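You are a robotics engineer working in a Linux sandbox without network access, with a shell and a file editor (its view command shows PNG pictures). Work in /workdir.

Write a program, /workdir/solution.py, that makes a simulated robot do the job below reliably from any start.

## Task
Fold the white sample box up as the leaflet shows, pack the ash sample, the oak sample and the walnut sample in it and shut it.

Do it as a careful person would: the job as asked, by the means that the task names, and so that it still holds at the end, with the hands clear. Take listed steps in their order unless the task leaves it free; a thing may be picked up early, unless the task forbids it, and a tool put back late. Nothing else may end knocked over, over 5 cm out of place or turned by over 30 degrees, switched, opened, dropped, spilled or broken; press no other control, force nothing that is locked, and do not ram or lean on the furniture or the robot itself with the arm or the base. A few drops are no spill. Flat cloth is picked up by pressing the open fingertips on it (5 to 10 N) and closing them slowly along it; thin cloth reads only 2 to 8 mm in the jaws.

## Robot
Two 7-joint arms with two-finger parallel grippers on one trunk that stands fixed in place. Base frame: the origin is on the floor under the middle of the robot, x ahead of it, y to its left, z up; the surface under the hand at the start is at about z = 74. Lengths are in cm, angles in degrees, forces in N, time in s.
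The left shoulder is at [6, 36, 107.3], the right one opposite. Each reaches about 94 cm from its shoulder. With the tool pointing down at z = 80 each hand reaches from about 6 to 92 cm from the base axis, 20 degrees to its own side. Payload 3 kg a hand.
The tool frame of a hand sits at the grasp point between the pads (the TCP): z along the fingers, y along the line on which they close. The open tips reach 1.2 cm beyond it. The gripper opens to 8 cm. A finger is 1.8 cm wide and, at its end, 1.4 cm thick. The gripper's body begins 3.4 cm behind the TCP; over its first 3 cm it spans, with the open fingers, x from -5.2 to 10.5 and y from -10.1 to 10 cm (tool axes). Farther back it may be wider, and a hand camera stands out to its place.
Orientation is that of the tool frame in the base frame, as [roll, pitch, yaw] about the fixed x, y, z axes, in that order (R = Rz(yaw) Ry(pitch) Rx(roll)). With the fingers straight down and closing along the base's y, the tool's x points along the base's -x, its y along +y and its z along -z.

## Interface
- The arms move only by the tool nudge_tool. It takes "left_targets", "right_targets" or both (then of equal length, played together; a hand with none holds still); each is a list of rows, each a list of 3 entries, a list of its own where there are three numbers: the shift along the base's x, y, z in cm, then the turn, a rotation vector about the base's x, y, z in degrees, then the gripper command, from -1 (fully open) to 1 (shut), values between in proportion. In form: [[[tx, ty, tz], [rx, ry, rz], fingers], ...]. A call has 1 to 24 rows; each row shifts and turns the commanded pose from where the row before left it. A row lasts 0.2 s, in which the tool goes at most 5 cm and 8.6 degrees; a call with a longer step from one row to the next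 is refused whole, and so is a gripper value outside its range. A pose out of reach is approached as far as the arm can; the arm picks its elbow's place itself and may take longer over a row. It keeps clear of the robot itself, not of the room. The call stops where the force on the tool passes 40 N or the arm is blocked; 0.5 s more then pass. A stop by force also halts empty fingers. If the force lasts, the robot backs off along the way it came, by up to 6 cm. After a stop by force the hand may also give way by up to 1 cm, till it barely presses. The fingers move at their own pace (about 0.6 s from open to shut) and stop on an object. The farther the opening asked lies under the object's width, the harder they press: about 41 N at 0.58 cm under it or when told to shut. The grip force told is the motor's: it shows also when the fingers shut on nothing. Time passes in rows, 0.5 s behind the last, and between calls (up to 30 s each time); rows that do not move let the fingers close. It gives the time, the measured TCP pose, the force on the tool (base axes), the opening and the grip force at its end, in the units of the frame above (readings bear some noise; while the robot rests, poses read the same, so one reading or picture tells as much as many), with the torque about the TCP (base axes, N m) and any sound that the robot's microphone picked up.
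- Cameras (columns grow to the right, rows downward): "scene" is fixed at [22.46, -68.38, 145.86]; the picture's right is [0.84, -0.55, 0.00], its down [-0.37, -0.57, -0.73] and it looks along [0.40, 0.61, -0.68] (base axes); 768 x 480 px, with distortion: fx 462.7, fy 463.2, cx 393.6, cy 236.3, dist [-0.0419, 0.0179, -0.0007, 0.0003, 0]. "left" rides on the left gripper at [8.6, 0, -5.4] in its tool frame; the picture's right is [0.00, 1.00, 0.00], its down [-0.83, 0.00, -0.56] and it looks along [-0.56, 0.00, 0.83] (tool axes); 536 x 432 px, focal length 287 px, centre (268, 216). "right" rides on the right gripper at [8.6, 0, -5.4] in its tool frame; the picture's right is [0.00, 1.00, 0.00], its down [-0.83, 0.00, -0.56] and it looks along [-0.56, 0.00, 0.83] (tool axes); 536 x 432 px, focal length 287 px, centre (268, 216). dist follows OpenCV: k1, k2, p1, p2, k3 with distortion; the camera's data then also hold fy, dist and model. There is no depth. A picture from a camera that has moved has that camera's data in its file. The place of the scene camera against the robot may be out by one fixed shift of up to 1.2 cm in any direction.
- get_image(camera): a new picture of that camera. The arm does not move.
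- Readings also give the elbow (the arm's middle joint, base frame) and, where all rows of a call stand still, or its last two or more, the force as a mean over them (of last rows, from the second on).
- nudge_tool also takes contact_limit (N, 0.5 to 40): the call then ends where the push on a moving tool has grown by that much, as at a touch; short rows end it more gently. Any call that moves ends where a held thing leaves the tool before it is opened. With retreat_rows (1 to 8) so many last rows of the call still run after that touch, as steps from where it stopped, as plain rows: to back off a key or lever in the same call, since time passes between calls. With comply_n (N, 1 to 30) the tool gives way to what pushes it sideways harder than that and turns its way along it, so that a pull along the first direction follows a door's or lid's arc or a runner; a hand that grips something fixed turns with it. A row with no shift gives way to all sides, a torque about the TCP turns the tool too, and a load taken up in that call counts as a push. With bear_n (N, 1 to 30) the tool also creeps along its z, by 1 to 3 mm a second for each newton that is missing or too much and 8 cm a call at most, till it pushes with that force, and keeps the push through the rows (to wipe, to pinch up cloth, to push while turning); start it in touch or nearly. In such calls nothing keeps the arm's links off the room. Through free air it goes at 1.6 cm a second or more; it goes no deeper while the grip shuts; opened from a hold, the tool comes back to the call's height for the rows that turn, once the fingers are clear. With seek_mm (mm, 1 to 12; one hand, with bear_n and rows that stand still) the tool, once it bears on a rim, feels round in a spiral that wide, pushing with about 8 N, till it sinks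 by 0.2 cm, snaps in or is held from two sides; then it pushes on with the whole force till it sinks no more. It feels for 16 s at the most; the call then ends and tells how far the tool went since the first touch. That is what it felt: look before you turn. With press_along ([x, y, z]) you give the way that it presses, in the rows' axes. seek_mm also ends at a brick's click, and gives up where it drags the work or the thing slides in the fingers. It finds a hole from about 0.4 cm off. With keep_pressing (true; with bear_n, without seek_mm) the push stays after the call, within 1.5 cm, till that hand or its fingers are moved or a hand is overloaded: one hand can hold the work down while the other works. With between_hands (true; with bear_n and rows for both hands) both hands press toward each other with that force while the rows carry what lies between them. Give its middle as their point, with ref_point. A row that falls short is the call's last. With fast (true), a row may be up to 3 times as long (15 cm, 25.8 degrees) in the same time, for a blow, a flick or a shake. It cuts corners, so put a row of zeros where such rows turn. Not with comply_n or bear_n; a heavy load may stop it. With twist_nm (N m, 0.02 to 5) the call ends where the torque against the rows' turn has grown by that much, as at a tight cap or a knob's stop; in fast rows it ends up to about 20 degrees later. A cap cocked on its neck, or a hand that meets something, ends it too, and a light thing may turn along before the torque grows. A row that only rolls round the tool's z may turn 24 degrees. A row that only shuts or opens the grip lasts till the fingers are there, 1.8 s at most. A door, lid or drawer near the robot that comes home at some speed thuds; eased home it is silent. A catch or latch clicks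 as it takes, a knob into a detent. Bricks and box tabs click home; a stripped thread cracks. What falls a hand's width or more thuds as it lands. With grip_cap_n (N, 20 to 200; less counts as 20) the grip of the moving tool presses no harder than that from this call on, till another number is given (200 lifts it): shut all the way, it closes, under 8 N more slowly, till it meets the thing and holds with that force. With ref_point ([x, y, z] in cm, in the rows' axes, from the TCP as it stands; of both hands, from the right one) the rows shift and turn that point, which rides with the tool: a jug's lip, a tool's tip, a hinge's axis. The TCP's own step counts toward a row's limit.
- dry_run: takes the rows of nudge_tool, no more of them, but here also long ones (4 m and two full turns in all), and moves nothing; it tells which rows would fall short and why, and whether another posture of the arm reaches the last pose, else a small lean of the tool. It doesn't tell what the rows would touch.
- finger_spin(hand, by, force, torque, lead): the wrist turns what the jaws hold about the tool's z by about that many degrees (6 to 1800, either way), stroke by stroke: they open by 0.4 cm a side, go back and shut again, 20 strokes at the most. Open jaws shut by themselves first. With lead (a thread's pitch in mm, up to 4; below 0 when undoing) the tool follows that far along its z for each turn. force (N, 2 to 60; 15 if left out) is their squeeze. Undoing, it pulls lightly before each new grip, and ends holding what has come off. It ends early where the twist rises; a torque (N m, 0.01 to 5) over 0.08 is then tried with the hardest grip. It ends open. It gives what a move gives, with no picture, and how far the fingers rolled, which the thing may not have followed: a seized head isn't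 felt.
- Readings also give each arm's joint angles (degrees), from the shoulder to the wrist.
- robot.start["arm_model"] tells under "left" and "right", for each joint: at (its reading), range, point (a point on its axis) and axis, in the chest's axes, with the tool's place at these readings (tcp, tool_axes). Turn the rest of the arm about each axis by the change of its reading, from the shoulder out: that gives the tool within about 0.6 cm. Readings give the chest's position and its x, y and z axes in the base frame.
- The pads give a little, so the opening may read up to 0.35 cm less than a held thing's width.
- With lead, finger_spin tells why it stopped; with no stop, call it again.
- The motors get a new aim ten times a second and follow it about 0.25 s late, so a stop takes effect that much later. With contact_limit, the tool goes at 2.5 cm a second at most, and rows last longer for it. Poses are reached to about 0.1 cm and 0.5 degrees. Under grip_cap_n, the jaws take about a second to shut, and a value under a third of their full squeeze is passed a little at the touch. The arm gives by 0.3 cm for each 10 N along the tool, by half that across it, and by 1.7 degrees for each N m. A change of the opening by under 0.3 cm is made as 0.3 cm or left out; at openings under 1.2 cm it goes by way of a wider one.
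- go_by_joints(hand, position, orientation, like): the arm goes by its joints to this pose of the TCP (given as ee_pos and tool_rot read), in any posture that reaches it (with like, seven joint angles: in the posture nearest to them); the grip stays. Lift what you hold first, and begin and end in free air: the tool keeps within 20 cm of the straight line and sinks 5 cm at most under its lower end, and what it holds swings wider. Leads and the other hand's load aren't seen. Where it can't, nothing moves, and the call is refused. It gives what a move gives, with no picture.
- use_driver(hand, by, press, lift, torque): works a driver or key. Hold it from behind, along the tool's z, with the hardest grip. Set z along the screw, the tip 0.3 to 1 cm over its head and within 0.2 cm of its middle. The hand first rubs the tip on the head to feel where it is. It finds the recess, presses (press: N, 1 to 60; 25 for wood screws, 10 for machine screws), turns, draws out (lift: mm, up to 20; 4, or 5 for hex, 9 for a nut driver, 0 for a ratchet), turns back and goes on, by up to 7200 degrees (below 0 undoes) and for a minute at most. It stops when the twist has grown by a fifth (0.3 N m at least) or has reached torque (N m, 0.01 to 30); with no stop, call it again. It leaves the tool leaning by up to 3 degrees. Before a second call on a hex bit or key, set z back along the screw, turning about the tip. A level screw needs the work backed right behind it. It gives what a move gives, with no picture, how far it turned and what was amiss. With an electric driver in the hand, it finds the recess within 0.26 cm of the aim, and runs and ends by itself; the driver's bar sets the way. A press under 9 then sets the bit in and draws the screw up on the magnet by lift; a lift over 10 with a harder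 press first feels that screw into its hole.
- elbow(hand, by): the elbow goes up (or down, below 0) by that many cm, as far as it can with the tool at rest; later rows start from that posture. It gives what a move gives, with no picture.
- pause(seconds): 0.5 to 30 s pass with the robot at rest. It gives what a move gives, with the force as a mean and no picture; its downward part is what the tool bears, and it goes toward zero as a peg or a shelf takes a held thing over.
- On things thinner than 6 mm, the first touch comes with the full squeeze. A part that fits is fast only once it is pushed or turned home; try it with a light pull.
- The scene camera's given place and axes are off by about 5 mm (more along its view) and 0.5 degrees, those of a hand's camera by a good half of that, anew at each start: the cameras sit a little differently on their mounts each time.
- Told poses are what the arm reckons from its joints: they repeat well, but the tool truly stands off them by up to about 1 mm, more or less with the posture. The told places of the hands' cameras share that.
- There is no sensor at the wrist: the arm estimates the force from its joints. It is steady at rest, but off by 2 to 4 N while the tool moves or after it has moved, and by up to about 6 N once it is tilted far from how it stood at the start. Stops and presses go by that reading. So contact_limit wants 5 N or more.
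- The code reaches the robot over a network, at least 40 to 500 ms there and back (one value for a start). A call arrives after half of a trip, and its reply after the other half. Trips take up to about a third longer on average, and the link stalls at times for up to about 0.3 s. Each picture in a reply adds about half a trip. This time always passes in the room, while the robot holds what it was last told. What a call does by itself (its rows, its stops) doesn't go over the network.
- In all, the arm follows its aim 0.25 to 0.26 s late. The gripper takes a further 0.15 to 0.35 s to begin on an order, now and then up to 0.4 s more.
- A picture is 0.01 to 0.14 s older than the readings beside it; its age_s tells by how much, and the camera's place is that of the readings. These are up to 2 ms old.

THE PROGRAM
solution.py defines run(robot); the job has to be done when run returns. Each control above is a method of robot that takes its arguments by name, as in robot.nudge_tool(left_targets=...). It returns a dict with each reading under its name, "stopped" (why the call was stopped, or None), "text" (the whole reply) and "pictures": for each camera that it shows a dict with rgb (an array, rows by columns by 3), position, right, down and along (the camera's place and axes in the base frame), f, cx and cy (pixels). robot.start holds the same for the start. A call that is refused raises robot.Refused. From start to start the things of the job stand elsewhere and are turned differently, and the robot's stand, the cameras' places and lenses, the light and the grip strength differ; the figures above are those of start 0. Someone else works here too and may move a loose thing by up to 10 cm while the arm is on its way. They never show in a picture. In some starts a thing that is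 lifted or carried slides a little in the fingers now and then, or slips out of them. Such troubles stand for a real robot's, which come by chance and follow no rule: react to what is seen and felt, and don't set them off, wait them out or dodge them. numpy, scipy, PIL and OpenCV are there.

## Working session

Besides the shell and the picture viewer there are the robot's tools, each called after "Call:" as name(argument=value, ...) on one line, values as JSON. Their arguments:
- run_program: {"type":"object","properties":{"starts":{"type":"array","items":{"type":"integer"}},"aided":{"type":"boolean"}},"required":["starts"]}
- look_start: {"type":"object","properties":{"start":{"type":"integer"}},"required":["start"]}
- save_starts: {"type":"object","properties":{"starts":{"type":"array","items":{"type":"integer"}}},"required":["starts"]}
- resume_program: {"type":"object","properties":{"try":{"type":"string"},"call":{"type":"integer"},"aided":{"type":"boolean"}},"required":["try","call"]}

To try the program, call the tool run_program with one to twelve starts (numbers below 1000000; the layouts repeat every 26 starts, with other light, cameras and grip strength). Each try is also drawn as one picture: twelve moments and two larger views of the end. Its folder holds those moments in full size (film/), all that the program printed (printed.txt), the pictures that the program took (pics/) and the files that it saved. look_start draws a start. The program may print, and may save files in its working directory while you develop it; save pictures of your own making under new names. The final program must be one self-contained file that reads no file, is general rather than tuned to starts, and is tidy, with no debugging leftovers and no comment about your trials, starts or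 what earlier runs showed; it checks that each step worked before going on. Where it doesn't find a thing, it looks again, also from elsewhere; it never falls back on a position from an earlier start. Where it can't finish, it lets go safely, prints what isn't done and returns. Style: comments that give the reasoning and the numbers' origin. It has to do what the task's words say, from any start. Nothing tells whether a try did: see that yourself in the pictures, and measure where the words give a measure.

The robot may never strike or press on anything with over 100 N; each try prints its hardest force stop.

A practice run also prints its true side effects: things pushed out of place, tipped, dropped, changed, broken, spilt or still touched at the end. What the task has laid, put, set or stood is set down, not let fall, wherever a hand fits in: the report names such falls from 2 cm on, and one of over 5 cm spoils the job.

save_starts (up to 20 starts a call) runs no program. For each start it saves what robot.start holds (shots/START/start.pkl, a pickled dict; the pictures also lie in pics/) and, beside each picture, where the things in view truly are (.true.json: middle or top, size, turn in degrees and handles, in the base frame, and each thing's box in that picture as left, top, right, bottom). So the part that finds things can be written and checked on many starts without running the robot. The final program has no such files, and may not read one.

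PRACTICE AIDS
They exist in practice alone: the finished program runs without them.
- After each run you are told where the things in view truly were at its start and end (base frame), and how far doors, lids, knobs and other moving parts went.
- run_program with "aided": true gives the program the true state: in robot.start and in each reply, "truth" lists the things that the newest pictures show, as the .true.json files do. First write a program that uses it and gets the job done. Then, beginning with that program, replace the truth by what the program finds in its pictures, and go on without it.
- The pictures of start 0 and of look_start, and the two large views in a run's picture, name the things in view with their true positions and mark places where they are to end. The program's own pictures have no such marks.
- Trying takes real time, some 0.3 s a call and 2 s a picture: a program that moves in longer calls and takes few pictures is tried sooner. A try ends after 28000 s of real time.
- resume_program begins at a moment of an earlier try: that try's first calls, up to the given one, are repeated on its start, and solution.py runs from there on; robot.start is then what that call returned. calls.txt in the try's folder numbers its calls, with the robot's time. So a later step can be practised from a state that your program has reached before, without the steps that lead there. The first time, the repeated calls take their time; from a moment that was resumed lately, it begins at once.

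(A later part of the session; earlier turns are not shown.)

View /workdir/v/a.png

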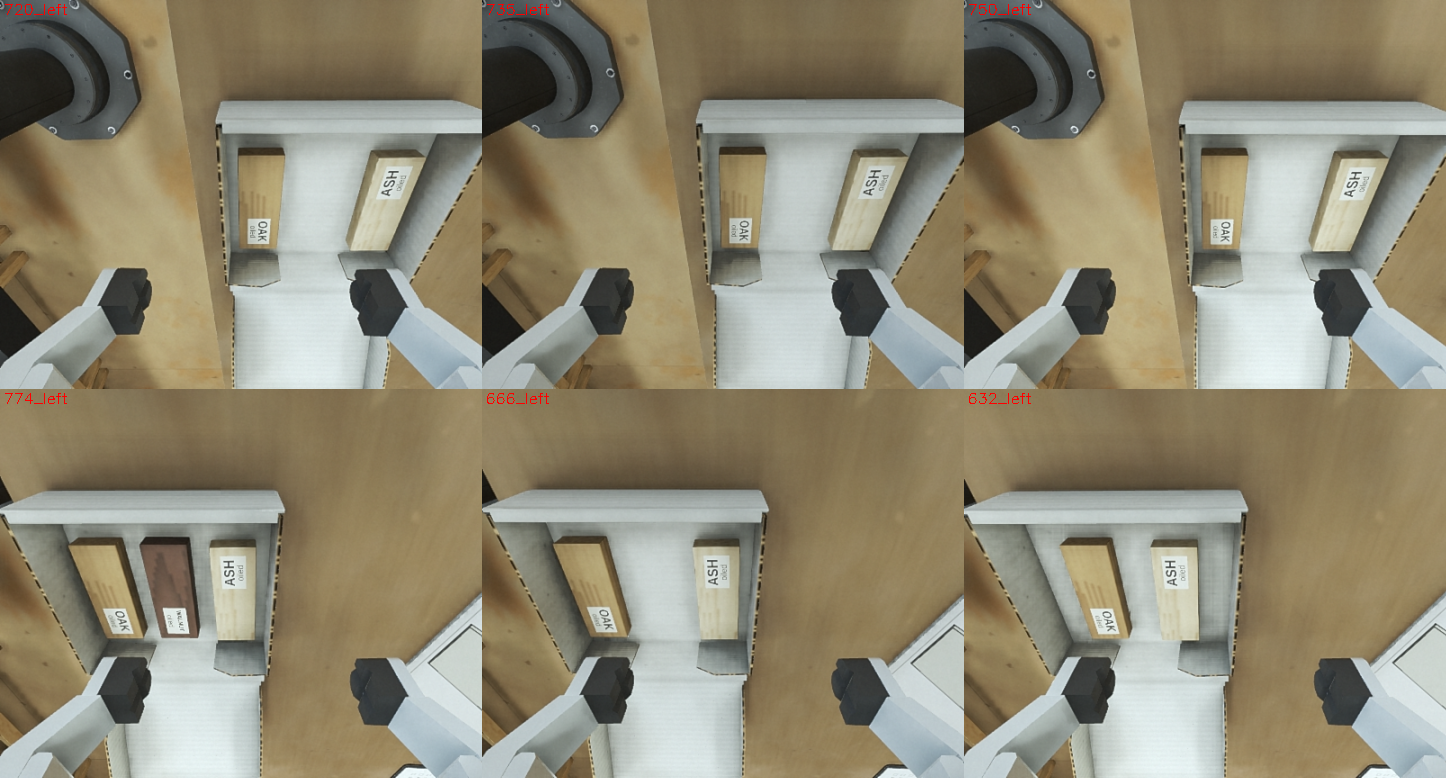

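```bash
cd /workdir; wc -l src/*.py
```

```text
   60 src/a_base.py
  189 src/b_model.py
  232 src/c_vision.py
  172 src/d_motion.py
  723 src/e_job.py
   12 src/mk.py
 1388 total
```

```bash
cd /workdir; cat src/a_base.py src/b_model.py
```

```text
"""Fold the white sample box as its leaflet shows, pack the three wood samples and shut it.

Lengths are in cm, angles in degrees and forces in N. The box frame has its origin on the table under the
middle of the box's floor. Y points to the front wall, X to the side that lies farther from the robot.
"""
import itertools
import math

import cv2
import numpy as np
from scipy import ndimage, optimize, spatial
from scipy.spatial.transform import Rotation

X, Y, Z = np.eye(3)
TABLE = 74.0  # height of the table top, from the task


class Stuck(Exception):
    """A step that could not be done."""


class Blocked(Exception):
    """A hand met something on its way; worth a new look and another try."""


def vec(*parts):
    return np.array(parts, float)


def norm(v):
    return np.linalg.norm(v, axis=-1)


def sind(angle):
    return np.sin(np.radians(angle))


def cosd(angle):
    return np.cos(np.radians(angle))


def wrap(angle, period=360):
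    return (angle + period / 2) % period - period / 2


def turning(axis, angles):
    """Rotation matrices about a unit axis, for one angle or an array of them."""
    cross = np.cross(np.eye(3), axis)
    angles = np.asarray(angles, float)[..., None, None]
    return np.eye(3) + sind(angles) * cross + (1 - cosd(angles)) * (cross @ cross)


def arc(out, length, angle):
    """Where the end of a strip is, from its crease, when it has been raised from the direction `out`."""
    return length * (out * cosd(angle) + Z * sind(angle))


def span(half, step):
    """Values from -half to half."""
    return step * np.arange(-round(half / step), round(half / step) + 1)


# ---------------------------------------------------------------------------------------------------------
# The things: the box as a tree of hinged panels, and a sample as a block
# ---------------------------------------------------------------------------------------------------------

CARD = 0.3  # thickness of the card; the creases turn about its middle


def both_sides(name, parent, outline):
    """A panel of the far side and its mirror image on the near side."""
    return {f'{side} {name}': (parent.format(side), [(sign * x, y) for x, y in outline])
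            for side, sign in (('far', 1), ('near', -1))}


# Each panel's parent and its outline on the flat blank, measured in pictures. An outline begins with the
# two ends of the panel's crease.
PANELS = {
    **both_sides('side', 'floor', [(9.15, -8.32), (9.15, 8.32), (14.15, 8.32), (14.15, -8.32)]),
    **both_sides('back ear', '{} side', [(9.55, -8.32), (13.97, -8.32), (13.97, -12), (12.93, -14.07), (9.55, -14.07)]),
    **both_sides('front ear', '{} side', [(9.55, 8.32), (13.97, 8.32), (13.97, 12.3), (12.93, 14.35), (9.55, 14.35)]),
    'front wall': ('floor', [(-9.25, 8.66), (9.25, 8.66), (9.25, 13.56), (-9.25, 13.56)]),
    'wall top': ('front wall', [(-8.95, 13.56), (8.95, 13.56), (8.95, 14.24), (-8.95, 14.24)]),
    'inner wall': ('wall top', [(-8.98, 14.24), (8.98, 14.24), (8.68, 18.95), (-8.68, 18.95)]),
    'back wall': ('floor', [(-9.15, -8.66), (9.15, -8.66), (9.15, -13.56), (-9.15, -13.56)]),
    'lid': ('back wall', [(-8.69, -13.56), (8.69, -13.56), (8.69, -29.86), (-8.69, -29.86)]),
    **both_sides('wing', 'lid', [(8.69, -29.4), (8.69, -14.05), (10.5, -14.88), (11.9, -16.68), (12.9, -18.75),
                                 (12.9, -27.73)]),
    'flap': ('lid', [(-8.3, -29.86), (8.3, -29.86), (7.15, -34.08), (-7.15, -34.08)]),
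}
FLOOR = [(9.15, 8.66), (9.15, -8.66), (-9.15, -8.66), (-9.15, 8.66)]


class Edge:
    """A straight edge of a flat, convex face, with marks along it to be compared with pictures."""

    def __init__(self, a, b, inside):
        self.middle, self.length = (a + b) / 2, norm(b - a)
        self.along = (b - a) / self.length
        inward = inside - a - self.along * ((inside - a) @ self.along)
        self.inward = inward / norm(inward)
        n = round(self.length)
        points = a + np.outer(np.arange(n) + 0.5, b - a) / max(n, 1)
        points = points[(points[:, 1] < 18.9) | (np.abs(np.abs(points[:, 0]) - 5.1) > 2)]  # not across the two tabs
        # A mark is a point on the edge and two helpers, just along the edge and just inside the face.
        self.marks = points[:, None] + 0.1 * np.array([0 * a, self.along, self.inward])


def edges(outline, z):
    corners = np.c_[outline, np.full(len(outline), z)]
    return [Edge(a, b, corners.mean(0)) for a, b in zip(corners, np.roll(corners, -1, 0))]


def carried(frame, marks):
    rotation, shift = frame
    return np.einsum('nij,mkj->nmki', rotation, marks, optimize=True) + shift[:, None, None]


class Thing:
    """A thing on the table. Its state is x, y, turn and then the angles of its creases, if it has any."""

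    NAMES = ['x', 'y', 'turn']

    def __init__(self, *state):
        self.state = np.zeros(len(self.NAMES))
        self.state[:len(state)] = state

    def __getitem__(self, name):
        return self.state[self.NAMES.index(name)]

    def __setitem__(self, name, value):
        self.state[self.NAMES.index(name)] = value

    @property
    def centre(self):
        return vec(self['x'], self['y'], TABLE)

    @property
    def axes(self):
        return turning(Z, self['turn'])

    def point(self, local):
        return self.centre + np.asarray(local, float) @ self.axes.T

    def local(self, point):
        return (point - self.centre) @ self.axes

    def copy(self):
        return type(self)(*self.state)

    def varied(self, shifts):
        """All the states that the given shifts of single values combine to."""
        grid = np.stack(np.meshgrid(*shifts.values()), -1).reshape(-1, len(shifts))
        states = np.tile(self.state, (len(grid), 1))
        states[:, [self.NAMES.index(name) for name in shifts]] += grid
        return states

    @staticmethod
    def frame(states):
        return turning(Z, states[:, 2]), np.c_[states[:, :2], np.full(len(states), TABLE)]


class Box(Thing):
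    NAMES = Thing.NAMES + list(PANELS)
    EDGES = {'floor': edges(FLOOR, CARD / 2), **{name: edges(PANELS[name][1], CARD / 2) for name in PANELS}}

    def expect(self, angles):
        for name, angle in angles.items():
            self[name] = angle

    def front_strip(self):
        """How far the inner wall's free edge is from the front wall's foot, and at what angle over the table."""
        angles = np.cumsum([self['front wall'], self['wall top'], self['inner wall']])
        _, out, up = sum(arc(Y, length, angle) for length, angle in zip((4.9, 0.68, 4.71), angles))
        return math.hypot(out, up), math.degrees(math.atan2(up, out))

    def frames(self, states):
        """For each panel, the rotations and shifts that carry it from the flat blank to its place."""
        frames = {'floor': self.frame(states)}
        for i, (name, (parent, _)) in enumerate(PANELS.items()):
            crease = self.EDGES[name][0]
            fold = turning(np.cross(crease.inward, Z), states[:, 3 + i])
            rotation, shift = frames[parent]
            frames[name] = rotation @ fold, shift + np.einsum('nij,nj->ni', rotation, crease.middle - fold @ crease.middle)
        return frames

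    def shown_edges(self, panel):
        """A cut edge always shows; a crease only once it is well folded."""
        family = [name for name in PANELS if panel in (name, PANELS[name][0])]
        flat = [self.EDGES[name][0] for name in family if abs(self[name]) < 30]
        return [edge for edge in self.EDGES[panel] if all(norm(edge.middle - c.middle) > 0.6 for c in flat)]

    def marks(self, states, eye, panels=None):
        """Marks round the faces that the panels turn to the eye."""
        frames, marks = self.frames(states), [np.zeros((len(states), 0, 3, 3))]
        for panel in panels or self.EDGES:
            shown = [edge.marks for edge in self.shown_edges(panel)]
            if shown:
                points = carried(frames[panel], np.concatenate(shown))
                normal = frames[panel][0][:, None, None, :, 2]
                side = np.sign(np.sum((eye - points[:, :1, :1]) * normal, -1, keepdims=True))
                marks.append(points + side * normal * CARD / 2)
        return np.concatenate(marks, 1)

    def hides(self, points, eye):
        """Which of the points lie behind a panel."""
        hidden = np.zeros(len(points), bool)
        for panel, (rotation, shift) in self.frames(self.state[None]).items():
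            start, ends = (eye - shift[0]) @ rotation[0], (points - shift[0]) @ rotation[0]
            share = (start[2] - CARD / 2) / (start[2] - ends[:, 2] + 1e-9)
            hits = start + share[:, None] * (ends - start)
            inside = np.all([(hits - edge.middle) @ edge.inward > -0.1 for edge in self.EDGES[panel]], 0)
            hidden |= inside & (share > 0) & (share < 1) & (np.abs(ends[:, 2] - CARD / 2) > 0.6 * CARD)
        return hidden

    @staticmethod
    def contrast(step):
        """How much whiter a face is than what lies beside it: the table and the card's cut edges are brown.

        From wood to card, the logarithm of blue over red rises by about 0.5. Half of that counts in full.
        """
        return step @ vec(-1, 0.35, 1) / 0.25


class Sample(Thing):
    SIZE = vec(11, 4, 1.7)
    EDGES = edges([(5.5, 2), (-5.5, 2), (-5.5, -2), (5.5, -2)], SIZE[2])

    def marks(self, states, eye, panels=None):
        """Marks round the top, and again round the whole outline, which runs along the foot of the sides in sight."""
        top = carried(self.frame(states), np.concatenate([edge.marks for edge in self.EDGES]))
        facing = np.sum((eye - top[:, :, :1]) * (top[:, :, :1] - top[:, :, 2:]), -1, keepdims=True) > 0
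        return np.concatenate([top, top - facing * Z * self.SIZE[2]], 1)

    def gap(self, points):
        """How far points are from the sample, seen from above."""
        return norm(np.maximum(np.abs(self.local(points)) - self.SIZE / 2, 0)[..., :2])

    @property
    def rim(self):
        return self.point([edge.middle + edge.along * edge.length * k for edge in self.EDGES for k in span(0.5, 0.1)])

    def hides(self, points, eye):
        return np.zeros(len(points), bool)

    @staticmethod
    def contrast(step):
        """Any change of colour counts: a sample may be lighter or darker than what it lies on."""
        return norm(step) / 0.3
```

```bash
cd /workdir; cat src/c_vision.py src/d_motion.py
```

```text
# ---------------------------------------------------------------------------------------------------------
# Vision: the models' outlines are laid over the hand cameras' pictures
# ---------------------------------------------------------------------------------------------------------

class View:
    """A picture of a hand camera. `mount` corrects the camera's told place: a shift and a turn in its axes."""

    CLEAR_ROWS = 288  # the hand's own fingers show below this row

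    def __init__(self, picture, mount):
        self.picture, self.mount = picture, mount
        rgb = cv2.GaussianBlur(np.asarray(picture['rgb'], np.float32), (0, 0), 0.7)
        self.colours = np.log(rgb + 8)  # differences of logarithms don't depend on light or colour cast
        self.told_axes = np.array([picture[axis] for axis in ('right', 'down', 'along')], float).T

    @property
    def eye(self):
        return self.picture['position'] + self.told_axes @ self.mount[:3]

    def project(self, points):
        """The points' pixels, and how many pixels a cm takes there."""
        axes = self.told_axes @ Rotation.from_rotvec(self.mount[3:], degrees=True).as_matrix()
        seen = (points - self.eye) @ axes
        scale = self.picture['f'] / np.maximum(seen[..., 2], 0.1)
        return seen[..., :2] * scale[..., None] + (self.picture['cx'], self.picture['cy']), scale

    def covers(self, pixels):
        return np.all((pixels > 3) & (pixels < (self.colours.shape[1] - 4, self.CLEAR_ROWS)), -1)

    def colour(self, pixels):
        """Colours at a two-dimensional array of pixels."""
        return cv2.remap(self.colours, pixels.astype(np.float32), None, cv2.INTER_LINEAR, borderMode=cv2.BORDER_REPLICATE)

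    def crossings(self, marks):
        """The marks' pixels, the direction across their edges into the face, and the scale."""
        pixels, scale = self.project(marks)
        along, inward = pixels[..., 1, :] - pixels[..., 0, :], pixels[..., 2, :] - pixels[..., 0, :]
        across = along[..., ::-1] * (1, -1) / (norm(along)[..., None] + 1e-9)
        return pixels[..., 0, :], across * np.sign(np.sum(across * inward, -1, keepdims=True)), scale[..., 0]

    def evidence(self, thing, marks, reach):
        """For each mark, from 1 where the thing's edge runs within `reach` cm of it to 0 where none does."""
        pixels, across, scale = self.crossings(marks)
        across = across * np.maximum(reach * scale, 1.5)[..., None]
        inner, outer = pixels + across, pixels - across
        contrast = thing.contrast(self.colour(inner) - self.colour(outer))
        return np.clip(contrast, -0.5, 1) * (self.covers(inner) & self.covers(outer))

    def in_sight(self, thing, panels=None):
        """The thing's marks as it stands, and which of them this picture should show."""
        marks = thing.marks(thing.state[None], self.eye, panels)[0]
        return marks, self.covers(self.project(marks[:, 0])[0]) & ~thing.hides(marks[:, 0], self.eye)

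    def matches(self, thing, reach):
        """The marks that have an edge within `reach` pixels, where that edge is, and the way across it."""
        marks, shown = self.in_sight(thing)
        pixels, across, scale = self.crossings(marks)
        offsets = span(reach + 1.5, 0.25)
        colours = self.colour(pixels[:, None] + offsets[:, None] * across[:, None])
        steps = thing.contrast(colours[:, 12:] - colours[:, :-12])  # over three pixels
        offsets = offsets[6:-6]
        best = np.argmax(steps * (1 - 0.5 * (offsets / reach) ** 2), 1)
        near = np.abs(offsets - offsets[best, None]) <= 2
        peak = np.max(steps * near, 1, keepdims=True)
        weights = near * np.maximum(steps - 0.7 * peak, 1e-9)
        found = pixels + across * (weights @ offsets / weights.sum(1))[:, None]
        good = np.flatnonzero(shown & (peak[:, 0] > 0.35))
        return good, found[good], across[good]


def scores(views, thing, states, reach, panels=None, every=1):
    """How well each of the states agrees with the views."""
    return np.concatenate([
        sum(view.evidence(thing, thing.marks(part, view.eye, panels)[:, ::every], reach).sum(1) for view in views)
        for part in np.array_split(states, len(states) // 1000 + 1)])


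def search(views, thing, shifts, reach, panels=None, every=1):
    """Sets the thing to the best of the states that the shifts lead to."""
    states = thing.varied(shifts)
    thing.state = states[np.argmax(scores(views, thing, states, reach, panels, every))]


def close_in(views, thing, start, panels=None):
    """Searches for the thing's place in ever finer steps; the first step is `start` cm."""
    lever = 20 if isinstance(thing, Box) else 5  # from the middle to the outermost edges
    for step in start / 2.0 ** np.arange(round(math.log2(start / 0.15)) + 1):
        shifts = {'x': span(2 * step, step), 'y': span(2 * step, step), 'turn': span(3, 1) * math.degrees(step / lever)}
        search(views, thing, shifts, step, panels)


def adjust(views, matches, thing, names, mounts=()):
    """Fits the named values of the state, and the cameras' mounts if given, to the edges that were matched.

    Values that the pictures say little about stay where they are, within about 0.5 cm or 3 degrees, and
    the mounts within the 0.3 cm and 0.3 degrees that the task gives for them.
    """
    slots = [thing.NAMES.index(name) for name in names]
    start = np.concatenate([thing.state[slots], *mounts])
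    slack = np.r_[[0.5 if name in ('x', 'y') else 3 for name in names], np.full(6 * len(mounts), 0.3)]

    def apply(values):
        for i, mount in enumerate(mounts):
            mount[:] = values[len(slots) + 6 * i:][:6]
        state = thing.state.copy()
        state[slots] = values[:len(slots)]
        return state

    def misfit(values):
        state, parts = apply(values), [(values - start) / slack]
        for view, (good, found, across) in zip(views, matches):
            pixels = view.project(thing.marks(state[None], view.eye)[0, good, 0])[0]
            parts.append(np.sum((pixels - found) * across, 1) / 0.7)  # edges are found to about 0.7 pixels
        return np.concatenate(parts)

    loss = 'soft_l1' if mounts else 'cauchy'  # the mounts may have several pixels to go
    thing.state = apply(optimize.least_squares(misfit, start, loss=loss, x_scale=slack, max_nfev=15).x)


def refine(views, thing, names):
    for reach in (4, 3):
        adjust(views, [view.matches(thing, reach) for view in views], thing, names)


def agreement(views, thing, panels=None):
    """The share of the edges in sight that the pictures bear out; 0 if less than 8 cm of them is in sight."""
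    found = []
    for view in views:
        marks, shown = view.in_sight(thing, panels)
        if shown.any():
            found.extend(view.evidence(thing, marks[None, shown], 0.2)[0] > 0.4)
    return np.mean(found) if len(found) >= 8 else 0.0


def find_blank(views):
    """Searches the table within the arms' reach for the flat blank, lying any way round."""
    box = Box(64, -10, 0)
    search(views, box, {'x': span(22, 2), 'y': span(28, 2), 'turn': span(180, 6)}, 2.0, every=5)
    close_in(views, box, 1.2)
    refine(views, box, Thing.NAMES)
    return box


def calibrate(views, box, mounts):
    """Fits the cameras' mounts to views of the flat blank, taken with the hands turned two ways.

    Such views say little about the turn, so that is taken as the mean of what they show one by one.
    """
    copies = [box.copy() for _ in views]
    for view, copy in zip(views, copies):
        close_in([view], copy, 0.6)
        refine([view], copy, Thing.NAMES)
    box.state = np.mean([copy.state for copy in copies], 0)
    adjust(views, [view.matches(copy, 4) for view, copy in zip(views, copies)], box, ['x', 'y'], mounts)


def samples_in(view, middle, half):
    """The samples that a view shows whole within `half` cm, in x and y, of `middle`."""
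    states = Sample(*middle[:2]).varied({'x': span(half[0], 0.8), 'y': span(half[1], 0.8), 'turn': np.arange(0, 180, 10)})
    states = states[view.covers(view.project(Thing.frame(states)[1])[0])]
    if not len(states):
        return []
    rating, found = scores([view], Sample(), states, 0.6, every=3), []
    for _ in range(15):
        sample = Sample(*states[np.argmax(rating)])
        rating[norm(states[:, :2] - sample.state[:2]) < 2] = -np.inf
        close_in([view], sample, 0.6)
        refine([view], sample, Thing.NAMES)
        face = sample.point([(x, y, Sample.SIZE[2]) for x in span(4.5, 0.5) for y in span(1, 0.5)])
        colours = view.colour(view.project(face)[0][None])[0]
        # The white label covers about a quarter of the top; even on the pale ash it is bluer by 0.12.
        wood, label = np.percentile(colours[:, 2] - colours[:, 0], (25, 88))
        sample.fit = agreement([view], sample)
        sample.darkness = np.ptp(np.percentile(colours[:, 2], (25, 88)))  # of the wood against its label
        if sample.fit > 0.77 and label - wood > 0.08 and view.covers(view.project(sample.rim)[0]).all():
            found.append(sample)
    return distinct(found)


def distinct(samples):
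    """Of finds that overlap, only the one that fits best."""
    kept = []
    for sample in sorted(samples, key=lambda sample: -sample.fit):
        spine = sample.point(np.outer(span(4, 1), X))
        if all(other.gap(spine).min() > 0.5 for other in kept):
            kept.append(sample)
    return kept


def table_grid(xs, ys):
    return np.stack(np.meshgrid(xs, ys, [TABLE], indexing='ij'), -1)[:, :, 0]


def off_blank(view, box, grid, margin):
    """Which points of a grid on the table the view shows, at least `margin` cells clear of the blank."""
    covered = box.hides(grid.reshape(-1, 3) - 0.1 * Z, view.eye).reshape(grid.shape[:2])
    return view.covers(view.project(grid)[0]) & ~ndimage.maximum_filter(covered, 2 * margin + 1)


def find_table_edge(views, box):
    """The x of the table's front edge, which runs along y: the last long line that the views agree on.

    Lines on the floor lie far lower, so views from different x don't agree on them.
    """
    xs, lines = np.arange(30, box['x'], 0.2), []
    grid = table_grid(xs, np.arange(-55, 33, 0.4))
    for view in views:
        colours, shown = view.colour(view.project(grid)[0]), off_blank(view, box, grid, 4)
        steps = [(b - a)[both] for a, b, both in zip(colours, colours[2:], shown[:-2] & shown[2:])]
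        # The grain of the top gives steps of up to 0.07, its edge 0.2 and more.
        steps = np.array([norm(np.median(step, 0)) if len(step) > 40 else 0 for step in steps])
        lines.append(xs[1:-1][(steps > 0.11) & (steps == ndimage.maximum_filter(steps, 5))])
    agreed = [(a + b) / 2 for a, b in itertools.product(*lines) if abs(a - b) < 1.2]
    return max(agreed, default=None)


def find_obstacles(views, box, edge):
    """Points of the table behind the blank that the leaflet or other grey things cover in all views of them."""
    grid = table_grid(np.arange(edge + 25, 104, 0.4), np.arange(-65, 45, 0.4))
    grey, bare = np.zeros((2, *grid.shape[:2]), bool)
    for view in views:
        colours, shown = view.colour(view.project(grid)[0]), off_blank(view, box, grid, 2)
        blue = colours[..., 2] - colours[..., 0]
        if shown.any():
            wooden = blue < np.percentile(blue[shown], 15) + 0.3
            grey, bare = grey | shown & ~wooden, bare | shown & wooden
    # Patches under 5 cm across are samples or their labels.
    patches, _ = ndimage.label(grey & ~bare)
    large = np.unique(patches[ndimage.minimum_filter(patches > 0, 12)])
    return grid[np.isin(patches, large)][:, :2]


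# ---------------------------------------------------------------------------------------------------------
# Motion
# ---------------------------------------------------------------------------------------------------------

TIP = 1.2  # the fingertips reach this far beyond the TCP
FINGER_HALF_WIDTH = 0.9
FINGER_THICKNESS = 1.4
OPEN = 8.0
NARROW = 1.3  # for touching things: fingers that press on each other jolt when they meet the table


class Pose:
    """A tool pose: its place, its turn about the upright, and how far the hand's body leans toward x and y.

    At yaw 0 the fingers close along y and the camera is on the robot's side of the hand.
    """

    def __init__(self, p, yaw=0.0, lean=(0, 0)):
        self.p, self.yaw, self.lean = np.array(p, float), float(yaw), np.array(lean, float)[:2]

    @property
    def axes(self):
        tilt = Rotation.from_rotvec([-self.lean[1], self.lean[0], 0], degrees=True).as_matrix()
        return tilt @ turning(Z, self.yaw) @ np.diag([-1.0, 1.0, -1.0])

    def __add__(self, shift):
        return Pose(self.p + shift, self.yaw, self.lean)

    def at_height(self, z):
        return Pose((self.p[0], self.p[1], z), self.yaw, self.lean)

    def by(self, part):
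        """The pose that puts this part of the hand, given in the tool's frame, where the TCP was."""
        return self + -(self.axes @ part)

    def toward(self, other, share):
        return Pose(self.p + share * (other.p - self.p), self.yaw + share * (other.yaw - self.yaw),
                    self.lean + share * (other.lean - self.lean))


class Hand:
    """One arm. `pose` follows the commanded pose, since the robot takes rows as steps from that."""

    def __init__(self, robot, name):
        self.robot, self.name, self.reply = robot, name, robot.start
        self.side = 1 if name == 'left' else -1
        self.shoulder = vec(6, 36 * self.side, 107.3)
        self.outward = -90 * self.side  # the yaw that turns the camera away from the other hand
        self.mount = np.zeros(6)
        self.opening, self.clicks = self.width, 0
        self.pose = Pose((0, 0, 0))
        self.take_stock()

    def read(self, what):
        return np.array(self.reply[f'{self.name}_{what}'], float)

    @property
    def width(self):
        return float(self.read('gripper_width'))

    def take_stock(self):
        """Takes the measured pose for the commanded one."""
        axes = Rotation.from_euler('xyz', self.read('tool_rot'), degrees=True).as_matrix()
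        up = -axes[:, 2]
        lean = up[:2] * math.degrees(math.atan2(norm(up[:2]), up[2])) / max(norm(up[:2]), 1e-9)
        twist = Pose(up, 0, lean).axes.T @ axes
        yaw = -math.degrees(math.atan2(twist[1, 0], twist[0, 0]))
        self.pose = Pose(self.read('ee_pos'), self.pose.yaw + wrap(yaw - self.pose.yaw), lean)

    def view(self):
        return View(self.robot.get_image(camera=self.name)['pictures'][self.name], self.mount)

    def reaches(self, pose):
        """By the arm's model the wrist lies 20.7 cm up the tool's axis and 8.8 cm off it, and between 21 and
        71.9 cm from the shoulder. The ends of that range are left out, as the elbow moves fast there."""
        up = -pose.axes[:, 2]
        way = self.shoulder - pose.p - 20.7 * up
        across = norm(way - up * (way @ up)) - 8.8
        return across > 27 and math.hypot(across, way @ up) < 70.8

    def reaching_for(self, point):
        """The poses in reach that set the fingertips down at the point, the most upright first.

        They lean toward the shoulder, with the camera on either side, and stand on the tips' nearer edge.
        """
        way = (point - self.shoulder) * (1, 1, 0)
        way, yaw = way / norm(way), math.degrees(math.atan2(way[1], way[0]))
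        for lean, (turn, sign) in itertools.product(range(0, 33, 4), ((0, 1), (2 * self.outward, -1))):
            pose = Pose(point - FINGER_HALF_WIDTH * way, yaw + turn, -lean * way).by((sign * FINGER_HALF_WIDTH, 0, TIP))
            if self.reaches(pose):
                yield pose

    def move(self, *way, step=4.0, opening=None, **options):
        """Goes through the poses in rows of at most `step` cm. Tells whether nothing stopped it."""
        self.opening = self.opening if opening is None else opening
        grip = float(np.clip(1 - 2 * self.opening / OPEN, -1, 1))
        stops = [self.pose]
        for goal in way or [self.pose]:
            start = stops[-1]
            turn = math.hypot(goal.yaw - start.yaw, norm(goal.lean - start.lean))
            n = max(1, math.ceil(max(norm(goal.p - start.p) / step, turn / 7.5) - 1e-9))
            stops += [start.toward(goal, (i + 1) / n) for i in range(n)]
        rows = [[(b.p - a.p).tolist(), Rotation.from_matrix(b.axes @ a.axes.T).as_rotvec(degrees=True).tolist(), grip]
                for a, b in zip(stops, stops[1:])]
        for i in range(0, len(rows), 24):
            self.reply = self.robot.nudge_tool(**{self.name + '_targets': rows[i:i + 24]}, **options)
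            self.clicks += self.reply['text'].partition('heard:')[2].count('click')
            free = not self.reply['stopped'] and 'short by' not in self.reply['text']
            self.pose = stops[min(i + 24, len(rows))]
            if not free:
                break
        if not free or 'bear_n' in options:
            self.take_stock()
        return free

    def press(self, newtons, along, *way, settle=0, **options):
        """Builds up a push during `settle` still rows and keeps it along the way."""
        return self.move(*[self.pose] * settle, *way, bear_n=newtons, press_along=along.tolist(), **options)

    def feel_down(self, pose, beyond):
        """Comes down to a pose and a little beyond. Tells whether it touched something.

        The force reading errs by up to 4 N in motion, so a touch is twice that.
        """
        return not self.move(pose + -beyond * Z, step=0.2, contact_limit=8)

    def wait(self, seconds):
        self.reply = self.robot.pause(seconds=seconds)

    @property
    def pinches(self):
        """Whether the fingers are shut on card."""
        return self.opening == 0 and 0.1 < self.width < 0.7

    def rise(self, height):
        """Lets go of any card, and goes straight up till the TCP is at least this high over the table."""
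        if self.pinches:
            self.move(opening=3.2)
        if self.pose.p[2] < TABLE + height - 0.2:
            self.move(self.pose.at_height(TABLE + height))
            self.take_stock()  # a hand that was pressing had been commanded deeper than it stood

    def swing(self, goal):
        """Goes by the joints into a posture with the elbow out, where the wrist is far from its singular pose.

        The elbow drifts during long straight moves, so each new approach starts from here.
        """
        angles = Rotation.from_matrix(goal.axes).as_euler('xyz', degrees=True)
        like = [-55, 55, 62, 135, -70, 42, 50 + self.side * goal.yaw]
        try:
            self.reply = self.robot.go_by_joints(hand=self.name, position=goal.p.tolist(),
                                                 orientation=angles.tolist(), like=like)
        except self.robot.Refused:
            return  # nothing has moved, and the straight way is left
        self.pose = goal
        self.take_stock()

    def go(self, goal, opening=None, over=11):
        """Rises to `over` cm above the table, crosses, and comes down gently. Tells whether it got there."""
        above = goal.at_height(max(TABLE + over, goal.p[2]))
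        self.rise(above.p[2] - TABLE)
        if norm(above.p - self.pose.p) > 6:
            self.swing(above + vec(0, 4 * self.side, 2))  # a little away from the other hand
        if not self.move(above, opening=opening, step=2.5):
            return False
        return above.p[2] - goal.p[2] < 0.05 or self.move(goal, step=1.0, contact_limit=12)

    def withdraw(self):
        """Waits high up on its own side."""
        self.go(Pose((48, 34 * self.side, TABLE + 28), self.outward / 2))
```

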